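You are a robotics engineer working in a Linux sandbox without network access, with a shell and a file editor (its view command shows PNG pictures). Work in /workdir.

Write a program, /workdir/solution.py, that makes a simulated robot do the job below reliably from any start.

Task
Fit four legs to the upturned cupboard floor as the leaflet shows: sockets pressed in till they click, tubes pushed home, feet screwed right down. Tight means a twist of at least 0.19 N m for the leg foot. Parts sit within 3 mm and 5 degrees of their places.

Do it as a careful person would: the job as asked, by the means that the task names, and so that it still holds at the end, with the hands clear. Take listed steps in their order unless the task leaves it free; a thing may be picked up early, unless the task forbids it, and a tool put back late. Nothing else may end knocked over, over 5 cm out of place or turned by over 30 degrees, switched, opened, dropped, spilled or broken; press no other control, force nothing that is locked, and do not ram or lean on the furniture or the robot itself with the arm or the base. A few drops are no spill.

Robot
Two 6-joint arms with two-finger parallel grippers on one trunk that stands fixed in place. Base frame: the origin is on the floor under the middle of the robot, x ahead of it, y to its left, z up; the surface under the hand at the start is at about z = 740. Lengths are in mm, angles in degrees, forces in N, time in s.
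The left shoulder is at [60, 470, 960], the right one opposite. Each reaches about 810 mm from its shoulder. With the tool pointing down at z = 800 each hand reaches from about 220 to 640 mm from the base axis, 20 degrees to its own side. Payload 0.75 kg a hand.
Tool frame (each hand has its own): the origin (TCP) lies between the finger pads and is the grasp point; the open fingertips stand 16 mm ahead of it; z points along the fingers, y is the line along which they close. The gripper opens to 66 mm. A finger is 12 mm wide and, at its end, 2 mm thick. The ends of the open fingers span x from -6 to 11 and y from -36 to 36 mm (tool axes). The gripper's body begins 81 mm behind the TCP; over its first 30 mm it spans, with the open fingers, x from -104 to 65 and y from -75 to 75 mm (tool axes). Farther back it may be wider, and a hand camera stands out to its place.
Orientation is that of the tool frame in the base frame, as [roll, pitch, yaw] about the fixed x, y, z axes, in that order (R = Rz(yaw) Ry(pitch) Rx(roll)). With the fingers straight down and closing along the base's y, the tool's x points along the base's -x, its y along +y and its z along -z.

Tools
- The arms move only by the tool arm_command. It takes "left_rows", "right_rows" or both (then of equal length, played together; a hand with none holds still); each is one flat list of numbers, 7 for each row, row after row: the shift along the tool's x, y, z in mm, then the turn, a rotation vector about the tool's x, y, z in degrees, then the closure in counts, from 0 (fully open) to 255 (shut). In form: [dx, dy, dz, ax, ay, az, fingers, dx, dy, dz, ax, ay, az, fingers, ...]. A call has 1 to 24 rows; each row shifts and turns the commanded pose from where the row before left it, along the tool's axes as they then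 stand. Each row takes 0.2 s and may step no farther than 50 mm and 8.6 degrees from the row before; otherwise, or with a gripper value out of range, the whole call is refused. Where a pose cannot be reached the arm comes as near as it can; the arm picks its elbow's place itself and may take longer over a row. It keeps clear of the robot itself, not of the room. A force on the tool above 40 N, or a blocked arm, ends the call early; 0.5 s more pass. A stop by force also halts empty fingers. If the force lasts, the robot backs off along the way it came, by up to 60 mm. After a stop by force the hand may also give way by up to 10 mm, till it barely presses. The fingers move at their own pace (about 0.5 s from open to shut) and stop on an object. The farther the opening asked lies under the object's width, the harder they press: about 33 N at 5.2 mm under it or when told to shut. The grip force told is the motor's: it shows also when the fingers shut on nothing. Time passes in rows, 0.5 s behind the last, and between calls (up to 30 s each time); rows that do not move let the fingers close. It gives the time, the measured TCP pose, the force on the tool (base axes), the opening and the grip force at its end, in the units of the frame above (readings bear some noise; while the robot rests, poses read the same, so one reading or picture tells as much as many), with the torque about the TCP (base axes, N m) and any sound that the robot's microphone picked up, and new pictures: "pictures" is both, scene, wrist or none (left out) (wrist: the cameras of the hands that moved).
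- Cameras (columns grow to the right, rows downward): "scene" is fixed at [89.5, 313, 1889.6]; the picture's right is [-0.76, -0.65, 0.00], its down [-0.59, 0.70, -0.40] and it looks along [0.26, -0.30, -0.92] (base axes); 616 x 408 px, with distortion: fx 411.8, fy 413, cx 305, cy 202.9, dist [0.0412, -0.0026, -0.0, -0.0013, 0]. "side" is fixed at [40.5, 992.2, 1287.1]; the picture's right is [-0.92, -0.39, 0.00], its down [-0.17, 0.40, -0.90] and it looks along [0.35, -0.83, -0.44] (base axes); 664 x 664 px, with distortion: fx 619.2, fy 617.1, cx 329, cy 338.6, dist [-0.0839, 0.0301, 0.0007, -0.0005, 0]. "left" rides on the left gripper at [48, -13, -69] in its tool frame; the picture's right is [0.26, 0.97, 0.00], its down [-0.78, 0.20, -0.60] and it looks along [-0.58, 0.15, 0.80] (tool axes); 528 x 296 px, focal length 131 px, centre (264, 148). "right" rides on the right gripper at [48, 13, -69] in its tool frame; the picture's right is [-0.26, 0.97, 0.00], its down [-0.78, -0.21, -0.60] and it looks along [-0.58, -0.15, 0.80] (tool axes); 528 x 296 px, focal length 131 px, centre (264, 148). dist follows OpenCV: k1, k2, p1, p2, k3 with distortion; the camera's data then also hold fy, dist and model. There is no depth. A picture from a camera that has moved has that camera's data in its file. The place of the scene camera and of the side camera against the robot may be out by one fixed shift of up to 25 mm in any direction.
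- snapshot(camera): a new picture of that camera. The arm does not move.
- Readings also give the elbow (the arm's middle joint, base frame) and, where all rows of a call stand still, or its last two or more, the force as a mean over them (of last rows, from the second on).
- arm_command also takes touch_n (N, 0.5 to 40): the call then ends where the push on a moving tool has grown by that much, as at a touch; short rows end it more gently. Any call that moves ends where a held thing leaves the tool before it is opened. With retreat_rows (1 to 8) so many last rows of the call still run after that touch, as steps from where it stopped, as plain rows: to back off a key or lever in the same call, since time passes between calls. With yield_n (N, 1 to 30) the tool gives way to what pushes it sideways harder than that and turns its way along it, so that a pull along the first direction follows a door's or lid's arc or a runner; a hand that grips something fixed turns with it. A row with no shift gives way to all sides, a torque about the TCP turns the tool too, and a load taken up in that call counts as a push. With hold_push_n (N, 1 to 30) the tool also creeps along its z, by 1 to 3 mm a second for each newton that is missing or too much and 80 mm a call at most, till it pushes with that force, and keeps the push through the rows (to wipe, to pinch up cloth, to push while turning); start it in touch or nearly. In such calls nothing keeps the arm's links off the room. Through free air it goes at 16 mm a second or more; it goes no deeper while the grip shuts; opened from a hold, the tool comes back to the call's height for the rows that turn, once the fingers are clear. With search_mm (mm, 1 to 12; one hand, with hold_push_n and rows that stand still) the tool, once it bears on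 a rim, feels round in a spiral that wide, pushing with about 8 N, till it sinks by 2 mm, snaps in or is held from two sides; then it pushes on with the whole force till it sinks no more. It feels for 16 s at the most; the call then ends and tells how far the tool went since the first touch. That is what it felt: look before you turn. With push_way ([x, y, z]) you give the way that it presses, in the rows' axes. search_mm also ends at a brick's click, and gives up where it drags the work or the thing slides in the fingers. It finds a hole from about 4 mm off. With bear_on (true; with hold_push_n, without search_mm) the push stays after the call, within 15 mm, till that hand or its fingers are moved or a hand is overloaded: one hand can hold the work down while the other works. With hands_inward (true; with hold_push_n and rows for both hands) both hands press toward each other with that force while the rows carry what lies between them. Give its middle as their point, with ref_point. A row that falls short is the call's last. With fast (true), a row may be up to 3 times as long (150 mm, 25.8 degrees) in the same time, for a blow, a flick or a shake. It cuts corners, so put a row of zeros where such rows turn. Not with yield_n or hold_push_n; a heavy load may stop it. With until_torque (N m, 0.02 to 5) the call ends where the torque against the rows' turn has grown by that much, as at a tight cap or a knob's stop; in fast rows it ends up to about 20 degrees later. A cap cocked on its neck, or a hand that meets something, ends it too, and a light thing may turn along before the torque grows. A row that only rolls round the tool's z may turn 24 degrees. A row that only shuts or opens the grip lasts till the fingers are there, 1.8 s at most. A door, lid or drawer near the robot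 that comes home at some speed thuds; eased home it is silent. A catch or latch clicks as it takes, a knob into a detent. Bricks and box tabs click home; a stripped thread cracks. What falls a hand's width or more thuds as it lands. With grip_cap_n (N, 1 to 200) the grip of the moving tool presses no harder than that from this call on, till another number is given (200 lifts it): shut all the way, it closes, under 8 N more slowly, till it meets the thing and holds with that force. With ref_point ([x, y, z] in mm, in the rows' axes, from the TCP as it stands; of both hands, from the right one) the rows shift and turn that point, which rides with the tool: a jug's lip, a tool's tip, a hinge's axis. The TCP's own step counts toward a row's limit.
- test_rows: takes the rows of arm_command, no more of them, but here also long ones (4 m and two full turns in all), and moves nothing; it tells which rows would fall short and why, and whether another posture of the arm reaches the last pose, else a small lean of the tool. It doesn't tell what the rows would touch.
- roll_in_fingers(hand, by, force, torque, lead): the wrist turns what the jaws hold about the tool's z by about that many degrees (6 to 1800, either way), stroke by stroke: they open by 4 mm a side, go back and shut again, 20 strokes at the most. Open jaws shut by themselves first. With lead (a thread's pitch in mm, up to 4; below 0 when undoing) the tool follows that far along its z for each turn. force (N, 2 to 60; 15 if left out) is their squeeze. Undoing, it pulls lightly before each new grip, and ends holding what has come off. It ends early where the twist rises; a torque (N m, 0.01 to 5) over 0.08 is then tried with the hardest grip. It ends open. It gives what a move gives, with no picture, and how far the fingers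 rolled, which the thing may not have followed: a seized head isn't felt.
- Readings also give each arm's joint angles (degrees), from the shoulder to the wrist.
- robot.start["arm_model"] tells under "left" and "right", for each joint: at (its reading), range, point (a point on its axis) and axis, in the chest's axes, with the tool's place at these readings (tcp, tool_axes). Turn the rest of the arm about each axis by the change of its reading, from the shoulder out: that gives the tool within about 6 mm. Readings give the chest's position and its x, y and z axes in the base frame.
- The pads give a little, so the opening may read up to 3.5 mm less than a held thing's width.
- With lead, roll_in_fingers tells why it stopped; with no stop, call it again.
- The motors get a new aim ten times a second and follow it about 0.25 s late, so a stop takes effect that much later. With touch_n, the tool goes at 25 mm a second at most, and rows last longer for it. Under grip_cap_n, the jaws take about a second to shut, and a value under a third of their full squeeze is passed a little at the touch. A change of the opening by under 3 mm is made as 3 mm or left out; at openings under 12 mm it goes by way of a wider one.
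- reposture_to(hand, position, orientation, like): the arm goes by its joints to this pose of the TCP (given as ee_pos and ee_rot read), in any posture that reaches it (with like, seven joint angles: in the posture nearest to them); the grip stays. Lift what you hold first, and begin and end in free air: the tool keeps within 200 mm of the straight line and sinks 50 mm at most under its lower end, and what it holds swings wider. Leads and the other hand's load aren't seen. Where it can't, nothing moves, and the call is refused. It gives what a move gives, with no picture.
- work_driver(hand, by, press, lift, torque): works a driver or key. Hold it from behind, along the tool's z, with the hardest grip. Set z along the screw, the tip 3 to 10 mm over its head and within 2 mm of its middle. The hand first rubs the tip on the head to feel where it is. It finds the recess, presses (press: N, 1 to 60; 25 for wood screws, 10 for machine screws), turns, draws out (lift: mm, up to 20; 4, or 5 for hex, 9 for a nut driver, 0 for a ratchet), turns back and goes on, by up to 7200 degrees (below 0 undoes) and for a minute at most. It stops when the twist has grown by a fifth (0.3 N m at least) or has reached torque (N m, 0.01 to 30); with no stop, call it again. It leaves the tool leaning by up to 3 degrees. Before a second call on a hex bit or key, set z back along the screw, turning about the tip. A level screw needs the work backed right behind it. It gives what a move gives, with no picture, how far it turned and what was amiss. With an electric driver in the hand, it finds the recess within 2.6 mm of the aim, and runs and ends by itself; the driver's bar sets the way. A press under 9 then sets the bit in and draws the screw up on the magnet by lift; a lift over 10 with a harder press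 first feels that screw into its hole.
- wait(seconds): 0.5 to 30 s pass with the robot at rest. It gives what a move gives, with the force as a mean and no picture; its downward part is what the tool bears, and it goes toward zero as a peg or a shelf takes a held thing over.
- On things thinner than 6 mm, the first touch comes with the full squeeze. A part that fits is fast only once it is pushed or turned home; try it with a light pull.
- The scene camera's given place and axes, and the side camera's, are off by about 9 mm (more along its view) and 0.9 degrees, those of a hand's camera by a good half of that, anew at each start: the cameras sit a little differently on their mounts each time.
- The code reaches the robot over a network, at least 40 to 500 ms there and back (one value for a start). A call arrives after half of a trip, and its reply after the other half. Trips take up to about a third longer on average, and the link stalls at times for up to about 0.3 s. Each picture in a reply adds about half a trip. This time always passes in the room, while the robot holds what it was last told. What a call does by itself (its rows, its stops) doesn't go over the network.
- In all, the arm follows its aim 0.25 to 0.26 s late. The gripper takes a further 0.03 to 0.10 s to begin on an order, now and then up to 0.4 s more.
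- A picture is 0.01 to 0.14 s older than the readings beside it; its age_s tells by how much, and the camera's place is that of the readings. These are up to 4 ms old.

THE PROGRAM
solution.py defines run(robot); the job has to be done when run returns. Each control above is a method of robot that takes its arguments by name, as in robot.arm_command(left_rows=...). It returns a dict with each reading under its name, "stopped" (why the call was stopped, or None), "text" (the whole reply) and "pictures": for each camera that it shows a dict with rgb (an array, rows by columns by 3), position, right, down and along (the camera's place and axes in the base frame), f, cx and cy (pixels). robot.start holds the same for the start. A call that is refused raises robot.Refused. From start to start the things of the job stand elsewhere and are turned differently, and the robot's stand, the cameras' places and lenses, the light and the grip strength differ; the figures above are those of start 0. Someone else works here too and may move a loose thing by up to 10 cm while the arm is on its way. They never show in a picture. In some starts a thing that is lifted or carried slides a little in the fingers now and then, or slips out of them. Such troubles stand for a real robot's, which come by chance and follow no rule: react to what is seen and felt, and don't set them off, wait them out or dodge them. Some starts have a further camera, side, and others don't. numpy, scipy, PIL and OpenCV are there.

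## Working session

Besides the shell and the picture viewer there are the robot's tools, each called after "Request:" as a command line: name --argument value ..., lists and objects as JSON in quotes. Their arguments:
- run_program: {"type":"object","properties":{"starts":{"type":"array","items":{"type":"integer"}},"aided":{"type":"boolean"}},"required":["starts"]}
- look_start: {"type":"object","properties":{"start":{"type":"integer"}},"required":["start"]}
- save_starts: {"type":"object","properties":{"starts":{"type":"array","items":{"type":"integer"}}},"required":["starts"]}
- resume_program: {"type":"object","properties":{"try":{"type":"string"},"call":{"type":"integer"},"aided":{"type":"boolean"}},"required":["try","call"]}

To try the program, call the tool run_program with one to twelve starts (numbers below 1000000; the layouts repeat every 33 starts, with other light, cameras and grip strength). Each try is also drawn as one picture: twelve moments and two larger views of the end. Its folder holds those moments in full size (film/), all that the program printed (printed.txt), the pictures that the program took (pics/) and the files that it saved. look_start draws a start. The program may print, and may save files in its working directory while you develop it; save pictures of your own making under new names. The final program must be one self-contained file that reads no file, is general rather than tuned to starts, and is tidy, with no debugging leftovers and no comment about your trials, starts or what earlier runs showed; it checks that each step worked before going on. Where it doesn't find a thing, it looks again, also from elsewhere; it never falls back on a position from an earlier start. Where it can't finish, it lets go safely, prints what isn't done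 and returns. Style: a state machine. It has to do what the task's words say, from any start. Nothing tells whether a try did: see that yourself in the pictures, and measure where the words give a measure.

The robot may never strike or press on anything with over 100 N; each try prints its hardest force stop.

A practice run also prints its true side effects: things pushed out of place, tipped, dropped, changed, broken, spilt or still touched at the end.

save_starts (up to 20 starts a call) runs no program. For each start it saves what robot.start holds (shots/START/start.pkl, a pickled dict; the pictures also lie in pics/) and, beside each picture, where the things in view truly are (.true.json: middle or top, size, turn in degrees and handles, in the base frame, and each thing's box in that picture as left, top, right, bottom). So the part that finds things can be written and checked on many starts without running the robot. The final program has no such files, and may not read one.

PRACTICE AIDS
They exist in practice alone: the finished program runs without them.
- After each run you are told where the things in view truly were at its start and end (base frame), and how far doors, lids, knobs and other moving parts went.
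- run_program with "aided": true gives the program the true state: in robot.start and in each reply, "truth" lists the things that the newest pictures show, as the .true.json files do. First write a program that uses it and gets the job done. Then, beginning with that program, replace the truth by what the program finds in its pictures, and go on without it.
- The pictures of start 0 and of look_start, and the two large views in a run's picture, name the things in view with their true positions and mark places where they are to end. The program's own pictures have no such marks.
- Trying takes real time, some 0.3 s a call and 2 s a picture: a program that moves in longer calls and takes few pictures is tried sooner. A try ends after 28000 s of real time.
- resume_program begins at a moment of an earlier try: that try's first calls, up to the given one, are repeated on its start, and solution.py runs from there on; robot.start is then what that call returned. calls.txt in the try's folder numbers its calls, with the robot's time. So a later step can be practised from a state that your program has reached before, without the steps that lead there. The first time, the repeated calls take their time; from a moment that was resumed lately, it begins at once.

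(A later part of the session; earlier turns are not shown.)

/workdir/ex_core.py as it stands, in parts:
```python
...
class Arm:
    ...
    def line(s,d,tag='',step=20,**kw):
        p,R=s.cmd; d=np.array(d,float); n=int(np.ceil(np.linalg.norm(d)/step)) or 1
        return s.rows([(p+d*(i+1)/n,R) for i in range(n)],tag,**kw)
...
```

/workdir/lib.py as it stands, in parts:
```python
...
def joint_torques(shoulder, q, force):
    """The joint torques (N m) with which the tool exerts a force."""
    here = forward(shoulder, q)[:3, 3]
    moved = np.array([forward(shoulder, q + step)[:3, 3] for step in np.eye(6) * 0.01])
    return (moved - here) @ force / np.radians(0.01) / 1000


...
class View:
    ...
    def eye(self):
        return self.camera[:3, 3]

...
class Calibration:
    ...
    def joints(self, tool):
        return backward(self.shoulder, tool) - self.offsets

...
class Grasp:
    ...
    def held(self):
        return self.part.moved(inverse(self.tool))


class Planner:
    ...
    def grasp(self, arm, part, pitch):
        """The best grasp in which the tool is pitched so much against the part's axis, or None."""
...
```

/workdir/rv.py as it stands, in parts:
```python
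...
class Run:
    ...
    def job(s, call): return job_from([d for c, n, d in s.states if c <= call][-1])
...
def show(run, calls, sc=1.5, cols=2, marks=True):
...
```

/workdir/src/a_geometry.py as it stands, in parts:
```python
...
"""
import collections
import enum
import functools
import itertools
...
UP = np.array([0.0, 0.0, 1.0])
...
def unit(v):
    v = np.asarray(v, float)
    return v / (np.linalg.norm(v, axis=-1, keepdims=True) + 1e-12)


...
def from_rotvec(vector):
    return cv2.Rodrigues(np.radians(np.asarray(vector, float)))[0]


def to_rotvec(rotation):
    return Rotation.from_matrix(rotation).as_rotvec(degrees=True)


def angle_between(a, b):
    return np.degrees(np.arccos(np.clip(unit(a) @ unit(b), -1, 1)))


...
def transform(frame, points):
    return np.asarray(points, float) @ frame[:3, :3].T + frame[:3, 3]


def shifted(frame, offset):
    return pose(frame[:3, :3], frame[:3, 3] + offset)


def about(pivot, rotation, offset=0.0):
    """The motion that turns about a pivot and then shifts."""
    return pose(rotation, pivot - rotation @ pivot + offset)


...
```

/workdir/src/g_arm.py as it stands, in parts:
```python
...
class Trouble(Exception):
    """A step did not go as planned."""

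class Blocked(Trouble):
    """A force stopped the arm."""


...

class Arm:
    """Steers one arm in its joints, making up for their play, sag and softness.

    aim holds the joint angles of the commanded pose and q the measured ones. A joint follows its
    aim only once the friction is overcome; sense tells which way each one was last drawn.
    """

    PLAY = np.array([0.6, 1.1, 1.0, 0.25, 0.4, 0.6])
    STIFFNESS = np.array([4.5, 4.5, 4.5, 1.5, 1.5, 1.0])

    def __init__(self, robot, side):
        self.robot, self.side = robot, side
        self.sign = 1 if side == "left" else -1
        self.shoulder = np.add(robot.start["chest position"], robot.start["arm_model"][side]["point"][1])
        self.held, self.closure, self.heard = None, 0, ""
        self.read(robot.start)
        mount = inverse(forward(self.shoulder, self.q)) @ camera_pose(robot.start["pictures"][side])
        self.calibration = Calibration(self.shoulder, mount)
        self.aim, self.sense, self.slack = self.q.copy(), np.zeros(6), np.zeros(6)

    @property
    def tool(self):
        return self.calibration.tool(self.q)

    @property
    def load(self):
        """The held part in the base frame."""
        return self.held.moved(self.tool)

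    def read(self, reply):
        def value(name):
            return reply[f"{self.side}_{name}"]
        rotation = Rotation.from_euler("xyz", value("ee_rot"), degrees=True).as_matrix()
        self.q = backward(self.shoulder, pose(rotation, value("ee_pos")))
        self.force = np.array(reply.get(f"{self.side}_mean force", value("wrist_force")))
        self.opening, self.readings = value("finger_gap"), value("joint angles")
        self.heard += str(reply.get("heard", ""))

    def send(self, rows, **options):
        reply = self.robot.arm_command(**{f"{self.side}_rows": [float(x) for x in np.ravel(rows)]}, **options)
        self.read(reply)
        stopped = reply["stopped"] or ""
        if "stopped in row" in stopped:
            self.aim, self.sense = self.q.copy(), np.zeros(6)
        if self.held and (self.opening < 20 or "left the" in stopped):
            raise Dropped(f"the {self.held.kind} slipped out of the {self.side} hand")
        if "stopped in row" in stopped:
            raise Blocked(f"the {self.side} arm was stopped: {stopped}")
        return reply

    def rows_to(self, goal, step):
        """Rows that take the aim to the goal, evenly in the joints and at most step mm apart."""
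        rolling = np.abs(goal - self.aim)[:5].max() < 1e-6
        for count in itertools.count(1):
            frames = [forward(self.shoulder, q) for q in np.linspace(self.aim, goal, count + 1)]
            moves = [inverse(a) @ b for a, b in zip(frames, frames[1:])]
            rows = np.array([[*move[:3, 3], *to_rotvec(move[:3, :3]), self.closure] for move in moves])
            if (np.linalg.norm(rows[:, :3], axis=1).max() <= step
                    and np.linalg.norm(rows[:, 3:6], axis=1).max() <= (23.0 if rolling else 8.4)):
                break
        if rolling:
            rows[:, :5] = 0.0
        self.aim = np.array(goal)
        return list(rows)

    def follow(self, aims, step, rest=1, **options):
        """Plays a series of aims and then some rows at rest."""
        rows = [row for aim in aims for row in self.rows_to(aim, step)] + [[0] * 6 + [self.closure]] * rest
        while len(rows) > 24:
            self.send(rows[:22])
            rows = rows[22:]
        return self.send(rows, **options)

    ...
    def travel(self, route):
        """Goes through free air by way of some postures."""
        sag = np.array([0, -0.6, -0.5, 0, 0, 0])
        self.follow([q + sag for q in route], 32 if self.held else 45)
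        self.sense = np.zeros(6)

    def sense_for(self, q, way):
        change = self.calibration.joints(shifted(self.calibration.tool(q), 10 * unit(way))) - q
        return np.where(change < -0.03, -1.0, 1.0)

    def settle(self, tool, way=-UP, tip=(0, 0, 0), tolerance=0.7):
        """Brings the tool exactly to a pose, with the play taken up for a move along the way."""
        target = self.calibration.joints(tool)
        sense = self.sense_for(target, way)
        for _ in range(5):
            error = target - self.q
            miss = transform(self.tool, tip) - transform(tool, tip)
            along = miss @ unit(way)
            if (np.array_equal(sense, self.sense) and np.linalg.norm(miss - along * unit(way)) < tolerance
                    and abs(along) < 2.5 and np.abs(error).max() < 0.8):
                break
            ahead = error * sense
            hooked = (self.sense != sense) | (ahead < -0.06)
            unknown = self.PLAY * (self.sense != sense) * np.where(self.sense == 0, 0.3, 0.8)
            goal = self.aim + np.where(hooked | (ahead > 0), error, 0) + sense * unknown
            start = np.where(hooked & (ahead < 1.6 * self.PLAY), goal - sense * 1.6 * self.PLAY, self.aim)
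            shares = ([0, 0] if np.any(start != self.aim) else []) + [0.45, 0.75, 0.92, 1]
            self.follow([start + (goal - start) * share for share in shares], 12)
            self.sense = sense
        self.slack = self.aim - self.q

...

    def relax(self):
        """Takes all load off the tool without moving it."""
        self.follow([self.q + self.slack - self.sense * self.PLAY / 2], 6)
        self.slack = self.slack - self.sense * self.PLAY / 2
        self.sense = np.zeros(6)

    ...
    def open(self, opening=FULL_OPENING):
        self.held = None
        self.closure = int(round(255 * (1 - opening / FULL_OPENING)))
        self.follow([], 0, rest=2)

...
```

```bash
cd /workdir && cut -c1-200 runs/027_start9/log.txt; python3 - <<'EOF'
from rv import *
r=Run('027_start9'); show(r,[123,125],marks=False)
for l in r.looks[-2:]:
    print([t for t in l['truth'] if 'socket' in t['name'] and abs(t['centre'][0]-508)<10])
print(r.job(114).grasp.tool, r.job(114).grasp.part.frame)
EOF
```

```text
 115  247.7 l open<pick                  P  419.7  159.4 825.1 z  -0.1  -1.8 q6    4 F  -1.2   0.0  -4.3 M  0.07 e [-0.1 -1.9 -0.7  0.1 -0.1 -0.3] g 60.8  
 116  249.8 l travel<go                  P  514.3  349.4 822.6 z  -5.7  -0.0 q6   58 F -11.2   2.1   1.8 M  0.10 e [-0.3 -0.6 -0.9 -0.2  0.3  0.5] g 60.8  
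 117  250.8 l look<pick                  P  514.5  349.3 822.6 z  -5.7  -0.0 q6   58 F -10.1   2.8   1.0 M  0.13 e [-0.3 -0.6 -0.8 -0.2  0.3  0.5] g 60.8  
       TRUE sock(511,345,761.0 t30 y-99) pane(510,9,758.0 t0 y-90)
       find_parts 0.5s sock(508.7,336.7,756.8 t30.1)
 118  253.8 l settle<pick                P  513.9  343.1 802.3 z  -5.6  -1.0 q6   60 F   2.7  -0.5   3.0 M  0.02 e [-0.4 -0.6  0.2 -0.3 -0.0  0.4] g 60.8  
 119  256.2 l settle<pick                P  511.2  344.1 800.9 z  -5.7  -1.2 q6   59 F   2.5   0.5   2.7 M  0.11 e [-0.3 -0.5 -0.0 -0.1  0.3  0.3] g 60.8  
 120  257.3 l look<pick                  P  511.0  344.1 800.7 z  -5.8  -1.2 q6   59 F   2.4  -0.6   2.2 M  0.13 e [-0.4 -0.6 -0.0 -0.1  0.2  0.3] g 60.8  
       TRUE sock(511,345,761.0 t30 y-99) pane(510,9,758.0 t0 y-90)
       align_part sock(508.6,336.5,756.8 t29.9) 45 0.94
 121  259.7 l advance<pick               P  508.2  344.8 770.1 z  -5.6  -1.1 q6   59 F   1.7  -0.2   3.1 M  0.08 e [-0.4 -0.5 -0.2 -0.3  0.4  0.5] g 60.8  
 122  261.6 l shut<pick                  P  507.7  344.7 769.6 z  -5.8  -1.1 q6   60 F  -1.6   0.8   4.0 M  0.05 e [-0.4 -0.5 -0.1 -0.2  0.3  0.1] g 46.2  
 123  262.7 l look<body                  P  507.7  344.7 769.6 z  -5.8  -1.1 q6   60 F  -2.0   0.4   4.8 M  0.10 e [-0.4 -0.5 -0.1 -0.2  0.3  0.1] g 46.2  
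       TRUE sock(507,344,761.0 t30 y-99) pane(510,9,758.0 t0 y-90)
 124  265.1 l advance<body               P  506.4  343.9 796.8 z  -6.3  -1.1 q6   60 F  -1.5   1.4  -5.3 M -0.05 e [-0.4 -2.0 -1.0 -0.1  0.6 -0.6] g 46.2  
 125  266.2 l look<body                  P  506.5  343.9 797.2 z  -6.3  -1.1 q6   60 F  -1.0   0.9  -5.2 M -0.07 e [-0.4 -2.0 -1.0 -0.1  0.5 -0.6] g 46.2  
       TRUE sock(506,343,788.0 t29 y-99) pane(510,9,758.0 t0 y-90)Traceback (most recent call last):
  File "<stdin>", line 2, in <module>
  File "/workdir/rv.py", line 15, in __init__
    s.last = job_from(s.states[-1][2])
                      ~~~~~~~~^^^^
IndexError: list index out of range
```

View /workdir/v/a.png

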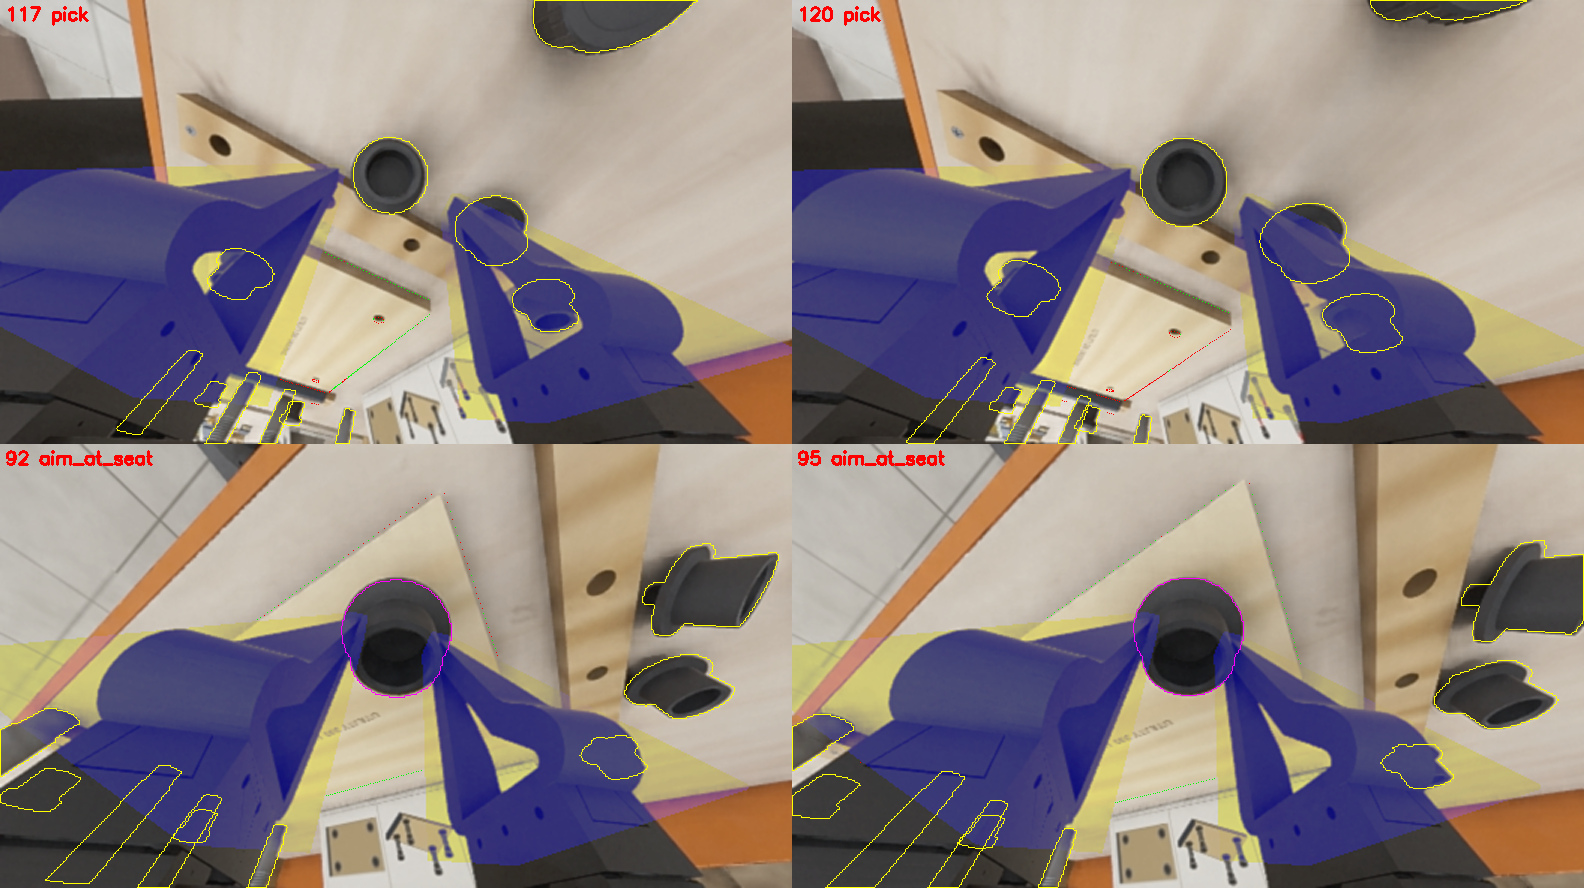

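```bash
cd /workdir && awk '/=== PICK/{f=1} f' runs/025_start0/log.txt | grep -v TRUE | cut -c1-175 | head -60
```

```text
=== PICK call 89 t 168 left sock(340.6,347.9,759.7 t0.0) pitch 0 open 60 -> hole 0
  90  175.4 l open<pick                  P  599.8  701.2 957.6 z  12.5   5.4 q6   -1 F  -0.1   0.1  -1.5 M -0.10 e [-0.2 -1.5 -0.8 -0.1  0.0  0.1] g 60.0  
  91  178.8 l travel<go                  P  344.4  346.9 830.0 z  -0.2   0.1 q6    5 F   6.7  -2.4  -3.3 M  0.07 e [-0.1 -1.2  0.5  0.0 -0.6  0.3] g 60.0  
  92  179.7 l look<pick                  P  344.2  347.0 829.8 z  -0.3   0.1 q6    5 F   6.7  -2.6  -3.0 M  0.08 e [-0.1 -1.3  0.5  0.0 -0.7  0.3] g 60.0  
       find_parts 0.5s sock(429.0,348.2,760.0 t0.5) sock(341.2,347.7,760.0 t0.7)
  93  182.5 l settle<pick                P  340.6  348.7 805.2 z   0.7  -0.0 q6    5 F   0.6  -0.4   3.4 M  0.04 e [ 0.1 -0.3  0.2 -0.3 -0.1  0.3] g 60.0  
  94  183.4 l look<pick                  P  340.5  348.8 805.0 z   0.7  -0.0 q6    5 F   0.9  -0.3   3.2 M  0.07 e [ 0.1 -0.3  0.2 -0.3 -0.1  0.3] g 60.0  
       align_part sock(341.6,347.5,759.6 t1.2) 47 0.98
  95  185.8 l settle<pick                P  342.3  346.5 801.4 z   0.1  -0.3 q6    5 F   1.4  -1.1   3.2 M  0.15 e [ 0.1 -0.2  0.2  0.0 -0.1  0.3] g 60.0  
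  96  187.5 l settle<pick                P  341.5  347.2 799.3 z  -0.3  -0.1 q6    6 F  -0.7  -0.2   2.1 M  0.14 e [ 0.1 -0.5  0.2  0.3 -0.1 -0.1] g 60.0  
  97  189.6 l advance<pick               P  342.9  346.8 776.4 z  -0.3  -0.1 q6    6 F   0.2  -0.8   3.3 M  0.07 e [ 0.0 -0.4  0.6  0.3 -0.6 -0.3] g 60.0  
  98  191.4 l shut<pick                  P  343.1  347.7 775.8 z  -0.2   0.1 q6    6 F   1.9  -0.8   4.3 M  0.03 e [ 0.0 -0.4  0.5 -0.0 -0.4  0.1] g 39.2  
  99  193.5 l advance<pick               P  342.6  348.2 806.5 z  -0.1   0.2 q6    5 F  -0.1   0.6  -5.8 M  0.04 e [ 0.1 -1.3 -0.6 -0.3 -0.1  0.4] g 39.2  
=== FIT call 99 t 194 
 100  195.5 l travel<go                  P  375.6  218.6 819.0 z   0.3  -0.4 q6    5 F  -4.3   5.1   1.2 M -0.08 e [-0.2 -0.5 -0.5  0.1 -0.3 -0.2] g 39.2  
 101  196.4 l look<aim_at_seat           P  377.0  218.2 818.9 z   0.6  -0.5 q6    5 F  -3.3   3.0   1.3 M -0.04 e [-0.3 -0.6 -0.5 -0.0 -0.0 -0.2] g 39.2  
       find_load 0.0s (array([ 0.8,  0.3, 15.9]), array([0.3, 0.0]), 'sock(376.7,218.9,803.0 t1.1)', 'share 1.00')
       find_panel 0.0s (array([464.7,  72.8, 756.8]), array([-0.0,  0.1,  0.3]))
 102  199.0 l settle<bring               P  379.4  213.6 803.7 z  -0.1   0.2 q6    5 F   0.8  -1.0   3.6 M  0.15 e [ 0.3 -0.4  0.2  0.1 -0.3  0.5] g 39.2  
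 103  201.3 l settle<bring               P  380.2  216.4 802.8 z  -0.3   0.3 q6    6 F  -1.0   0.8   1.8 M  0.11 e [ 0.2 -0.6  0.5  0.0 -0.4  0.2] g 39.2  
 104  202.2 l look<aim_at_seat           P  380.2  216.6 802.6 z  -0.3   0.3 q6    6 F  -0.7  -0.4   2.2 M  0.13 e [ 0.2 -0.6  0.4  0.0 -0.4  0.2] g 39.2  
       find_load 0.0s (array([ 0.9,  0.3, 15.7]), array([1.0, 0.1]), 'sock(379.8,217.6,786.9 t0.6)', 'share 1.00')
       find_panel 0.0s (array([464.6,  72.4, 756.9]), array([-0.0,  0.1,  0.3]))
 105  204.6 l settle<bring               P  379.0  215.2 800.8 z  -0.6   0.8 q6    5 F   1.1  -1.2   2.6 M  0.07 e [ 0.3 -0.5  0.4 -0.0 -0.3  0.3] g 39.2  
 106  206.7 l settle<bring               P  378.7  217.8 799.0 z  -0.7   0.9 q6    6 F  -1.1   0.2   0.4 M  0.06 e [ 0.2 -0.5 -0.0 -0.0 -0.0  0.2] g 39.2  
 107  209.0 l settle<bring               P  381.9  214.1 800.0 z  -0.6   0.5 q6    5 F   1.3  -2.3   1.2 M  0.04 e [ 0.1 -0.9  0.6  0.2 -0.1  0.1] g 39.2  
 108  211.3 l settle<bring               P  378.6  215.8 801.9 z  -0.6   0.9 q6    5 F   0.3  -1.1   2.2 M  0.03 e [ 0.3 -0.6  0.5  0.0 -0.2  0.2] g 39.2  
 109  213.6 l settle<bring               P  379.0  216.3 799.7 z  -0.8   0.8 q6    5 F   1.4  -1.7   1.9 M  0.09 e [ 0.2 -0.7  0.4  0.2 -0.2  0.1] g 39.2  
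 110  215.5 l advance<insert             P  380.1  216.7 788.1 z  -0.5   0.5 q6    6 F  -1.9   0.0   6.0 M  0.06 e [ 0.1 -0.2  0.2  0.2 -0.1 -0.0] g 39.2  
 111  217.2 l press<fit_socket           P  380.2  216.7 787.5 z  -0.6   0.6 q6    6 F   0.2  -1.6   8.1 M  0.05 e [ 0.2 -0.2  0.8  0.2 -0.3  0.2] g 39.2  
 112  218.9 l press<fit_socket           P  380.0  216.7 786.8 z  -0.5   0.5 q6    6 F   1.9  -3.3   8.9 M  0.05 e [ 0.2 -0.0  0.7  0.2 -0.1  0.1] g 39.2  
 113  220.6 l press<fit_socket           P  379.8  216.6 784.0 z  -0.5   0.6 q6    6 F   0.2  -1.4  12.6 M -0.02 e [0.3 0.4 1.0 0.1 0.2 0.2] g 39.2  
 114  222.2 l press<fit_socket           P  379.8  216.7 783.5 z  -0.5   0.5 q6    6 F   2.6  -3.5  16.3 M  0.01 e [ 0.2  0.7  1.2  0.2  0.2 -0.1] g 39.2  
 115  223.9 l press<fit_socket           P  380.0  216.8 783.1 z  -0.5   0.4 q6    6 F   2.9  -4.0  18.3 M  0.02 e [ 0.2  0.8  1.2  0.3  0.4 -0.1] g 39.2  
 116  225.6 l press<fit_socket           P  380.1  216.7 781.1 z  -0.5   0.4 q6    6 F   1.0  -2.5  20.8 M -0.02 e [ 0.2  1.1  1.4  0.3 -0.0  0.0] g 39.2  
 117  227.3 l press<fit_socket           P  380.1  216.7 779.4 z  -0.5   0.4 q6    6 F   0.7  -2.2  20.9 M  0.04 e [0.2 1.3 1.6 0.3 0.2 0.0] g 39.2 snap 
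 118  229.0 l press<fit_socket           P  380.2  216.7 779.2 z  -0.5   0.4 q6    6 F   4.2  -5.2  26.1 M  0.01 e [0.2 1.6 1.8 0.3 0.2 0.0] g 39.2  
 119  231.3 l relax<let_go               P  380.0  216.5 779.4 z  -0.5   0.4 q6    6 F   1.4  -0.7  -1.1 M -0.02 e [-0.1 -1.2 -0.1  0.1 -0.1 -0.1] g 39.2  
 120  232.6 l open<let_go                P  380.4  216.8 779.5 z  -0.4   0.5 q6    6 F   2.1  -1.3  -1.1 M -0.04 e [-0.1 -1.2 -0.1 -0.1 -0.1 -0.1] g 58.2  
 121  234.9 l advance<let_go             P  380.8  217.2 824.0 z  -0.6   0.9 q6    6 F   0.2   0.4  -4.9 M -0.05 e [-0.1 -1.9 -0.4 -0.3 -0.3  0.2] g 58.2  
=== CHOOSE call 121 t 235 
=== PICK call 121 t 235 left sock(429.0,348.2,760.0 t0.0) pitch 0 open 60 -> hole 2
 122  236.0 l open<pick                  P  381.1  217.0 824.5 z  -0.6   0.9 q6    6 F   0.6   0.1  -5.2 M -0.03 e [-0.1 -1.9 -0.3 -0.3 -0.4  0.2] g 61.2  
 123  237.7 l travel<go                  P  433.1  348.5 824.4 z  -0.5   0.2 q6   -4 F   7.6  -3.3  -2.6 M -0.08 e [-0.2 -2.1  0.6 -0.1 -0.1 -0.5] g 61.2  
 124  238.6 l look<pick                  P  433.0  348.5 824.4 z  -0.4   0.3 q6   -4 F   8.1  -2.5  -3.0 M -0.07 e [-0.1 -2.1  0.6 -0.2 -0.1 -0.4] g 61.2  
       find_parts 0.5s sock(517.9,349.7,759.6 t1.3) sock(429.5,349.3,759.6 t1.1)
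 125  241.3 l settle<pick                P  428.7  348.1 809.6 z   0.7  -0.3 q6   -5 F   1.0  -1.2   2.8 M  0.12 e [ 0.2 -0.5  0.4  0.0 -0.2  0.3] g 61.2  
 126  243.6 l settle<pick                P  430.1  348.7 802.9 z  -0.0  -0.1 q6   -4 F   1.9  -1.2   3.6 M  0.05 e [ 0.2 -0.7  0.5  0.1 -0.1  0.0] g 61.2  
 127  244.5 l look<pick                  P  429.9  348.9 802.8 z  -0.0  -0.1 q6   -4 F   0.7  -1.0   2.9 M  0.08 e [ 0.2 -0.7  0.5  0.1 -0.1  0.0] g 61.2  
       align_part sock(429.5,349.2,759.7 t1.7) 54 1.00
 128  246.7 l advance<pick               P  429.9  348.9 776.3 z  -0.0  -0.1 q6   -4 F   1.6  -1.6   3.1 M  0.04 e [ 0.2 -0.5  0.5  0.1 -0.3 -0.1] g 61.2  
 129  248.5 l shut<pick                  P  430.2  349.7 776.2 z  -0.1   0.0 q6   -4 F   1.3  -0.7   5.3 M  0.00 e [ 0.1 -0.6  0.6 -0.0 -0.5  0.2] g 38.0  
 130  250.5 l advance<pick               P  429.2  350.1 805.0 z  -0.4   0.2 q6   -4 F  -1.6   0.0  -6.1 M  0.04 e [ 0.1 -1.9 -0.4 -0.1 -0.3  0.4] g 38.0  
=== FIT call 130 t 250 
 131  253.3 l travel<go                  P  548.1  220.1 817.5 z   0.9  -0.4 q6    1 F -11.2   5.7   1.0 M  0.07 e [-0.1 -0.6 -0.8 -0.1 -0.1  0.7] g 38.0  
 132  254.2 l look<aim_at_seat           P  548.2  220.0 817.6 z   0.9  -0.4 q6    1 F -11.8   6.5   0.6 M  0.08 e [-0.1 -0.6 -0.7 -0.1 -0.1  0.7] g 38.0  
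       find_load 0.0s (array([ 0.3,  0.4, 16.2]), array([-0.2,  0.0]), 'sock(548.4,220.4,801.4 t0.8)', 'share 1.00')
       find_panel 0.0s None
!!! TROUBLE the panel is not where it was
```

```bash
cd /workdir && python3 - <<'EOF'
import re
p='src/g_arm.py'; s=open(p).read()
a=s.index('class Blocked'); b=s.index('class Arm:')
s=s[:a]+'''class Stopped(Trouble):
    """The robot ended a move early."""


'''+s[b:]
s=s.replace("STIFFNESS = np.array([4.5, 4.5, 4.5, 1.5, 1.5, 1.0])","STIFFNESS = np.array([4.1, 4.1, 4.1, 1.5, 1.5, 1.0])")
a=s.index('        stopped = reply["stopped"] or ""'); b=s.index('    def rows_to')
s=s[:a]+'''        if "stopped in row" in (reply["stopped"] or ""):
            self.aim, self.sense, self.slack = self.q.copy(), np.zeros(6), self.SAG
            raise Stopped(reply["stopped"])
        if self.held and not self.grips:
            raise Trouble(f"the {self.held.kind} slipped out of the {self.side} hand")
        return reply

'''+s[b:]
s=s.replace('''    def read(self, reply):''','''    @property
    def grips(self):
        return self.closure == 255 and self.opening > 20

    def read(self, reply):''')
s=s.replace('''        sag = np.array([0, -0.6, -0.5, 0, 0, 0])
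        self.follow([q + sag for q in route], 32 if self.held else 45)
        self.sense = np.zeros(6)''','''        self.follow([q + self.SAG for q in route], 32 if self.held else 45)
        self.sense, self.slack = np.zeros(6), self.SAG''')
s=s.replace('''    STIFFNESS =''','''    SAG = np.array([0.0, -0.9, -0.3, 0.0, 0.0, 0.0])
    STIFFNESS =''')
a=s.index('    def settle'); b=s.index('    def relax')
s=s[:a]+'''    def turn_round(self, changes):
        """How far the aims have to move before the joints follow these changes."""
        sense = np.where(np.abs(changes) > 0.1, np.sign(changes), self.sense)
        taken_up = (sense - self.sense) * self.PLAY / 2
        self.sense, self.slack = sense, self.slack + taken_up
        return taken_up

    def hook(self, target, sense):
        """Moves the joints to a target so that each arrives in the given sense."""
        error = target - self.q
        ahead = error * sense
        hooked = (self.sense != sense) | (ahead < -0.06)
        unknown = self.PLAY * (self.sense != sense) * np.where(self.sense == 0, 0.3, 0.8)
        goal = self.aim + np.where(hooked | (ahead > 0), error, 0) + sense * unknown
        start = np.where(hooked & (ahead < 1.6 * self.PLAY), goal - sense * 1.6 * self.PLAY, self.aim)
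        shares = ([0, 0] if np.any(start != self.aim) else []) + [0.45, 0.75, 0.92, 1]
        self.follow([start + (goal - start) * share for share in shares], 12)
        self.sense = sense

    def trim(self, tip, offset):
        """Shifts a point of the tool a little by the wrist joints alone, which have the least play."""
        here = transform(self.tool, tip)
        slopes = [transform(self.calibration.tool(self.q + step), tip) - here for step in np.eye(6)[3:5]]
        changes = np.r_[0, 0, 0, np.linalg.lstsq(np.transpose(slopes), offset, rcond=None)[0], 0]
        self.follow([self.aim + changes + self.turn_round(changes) / 2], 12, rest=2)

    def settle(self, tool, way=-UP, tip=(0, 0, 0), tolerance=1.0):
        """Brings a point of the tool onto its line of approach, with the play taken up for that way."""
        target = self.calibration.joints(tool)
        sense = self.sense_for(target, way)
        for _ in range(5):
            miss = transform(self.tool, tip) - transform(tool, tip)
            along = miss @ unit(way)
            aside = miss - along * unit(way)
            if (not np.array_equal(sense[:3], self.sense[:3]) or np.linalg.norm(aside) > 3.2 or abs(along) > 4.0
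                    or angle_between(self.tool[:3, 2], tool[:3, 2]) > 1.5):
                self.hook(target, sense)
            elif np.linalg.norm(aside) > tolerance:
                self.trim(tip, -aside)
            else:
                break
        self.slack = self.aim - self.q

    def advance(self, offset, step=4.0):
        """Shifts the tool a short way in a straight line."""
        here, count = self.tool, int(np.ceil(np.linalg.norm(offset) / 15))
        changes = [self.calibration.joints(shifted(here, np.multiply(offset, k / count))) - self.q
                   for k in range(1, count + 1)]
        taken_up = self.turn_round(changes[-1])
        self.follow([self.aim + taken_up + change for change in [0] + changes], step)

    def give(self, force, q=None):
        """How far the aim has to lead the joints for the tool to exert a force."""
        return joint_torques(self.shoulder, self.q if q is None else q, force) / self.STIFFNESS

    def press(self, *levels, until=None):
        """Presses straight down until the force reads each level in turn, or until a sound is heard."""
        start, asked = self.tool, levels[0] - 4.0
        for newtons in levels:
            for _ in range(3):
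                sunk = self.calibration.joints(shifted(start, UP * (self.tool[2, 3] - start[2, 3])))
                self.follow(np.linspace(self.aim, sunk + self.slack + self.give(-UP * asked), 4)[1:], 6, rest=2)
                if until and until in self.heard:
                    return
                missing = min(newtons - self.force[2], 38.0 - np.linalg.norm(self.force))
                if missing < 2.0:
                    break
                asked += min(0.6 * missing, 6.0)
            asked += min(np.min(np.diff(levels), initial=np.inf), 35.0 - np.linalg.norm(self.force))

    def shove(self, newtons):
        """Adds a short push to a press; the robot's force limit ends it."""
        with contextlib.suppress(Stopped):
            self.follow([self.aim + self.give(-UP * newtons)], 50)

    def drag(self, goal, push):
        """Draws the tool to a pose along a straight line while it exerts a force."""
        start = self.tool
        turn, way = to_rotvec(goal[:3, :3] @ start[:3, :3].T), goal[:3, 3] - start[:3, 3]
        path = [self.calibration.joints(about(start[:3, 3], from_rotvec(turn * share), way * share) @ start)
                for share in np.linspace(0, 1, 2 + int(np.linalg.norm(way) / 15))]
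        self.turn_round(path[-1] - path[0])
        self.follow([q + self.slack + self.give(push, q) for q in path], 5, rest=2)

'''+s[b:]
open(p,'w').write(s)
p='src/a_geometry.py'; s=open(p).read()
s=s.replace('import collections\n','import collections\nimport contextlib\n'); open(p,'w').write(s)
EOF
```

```text
(no output)
```

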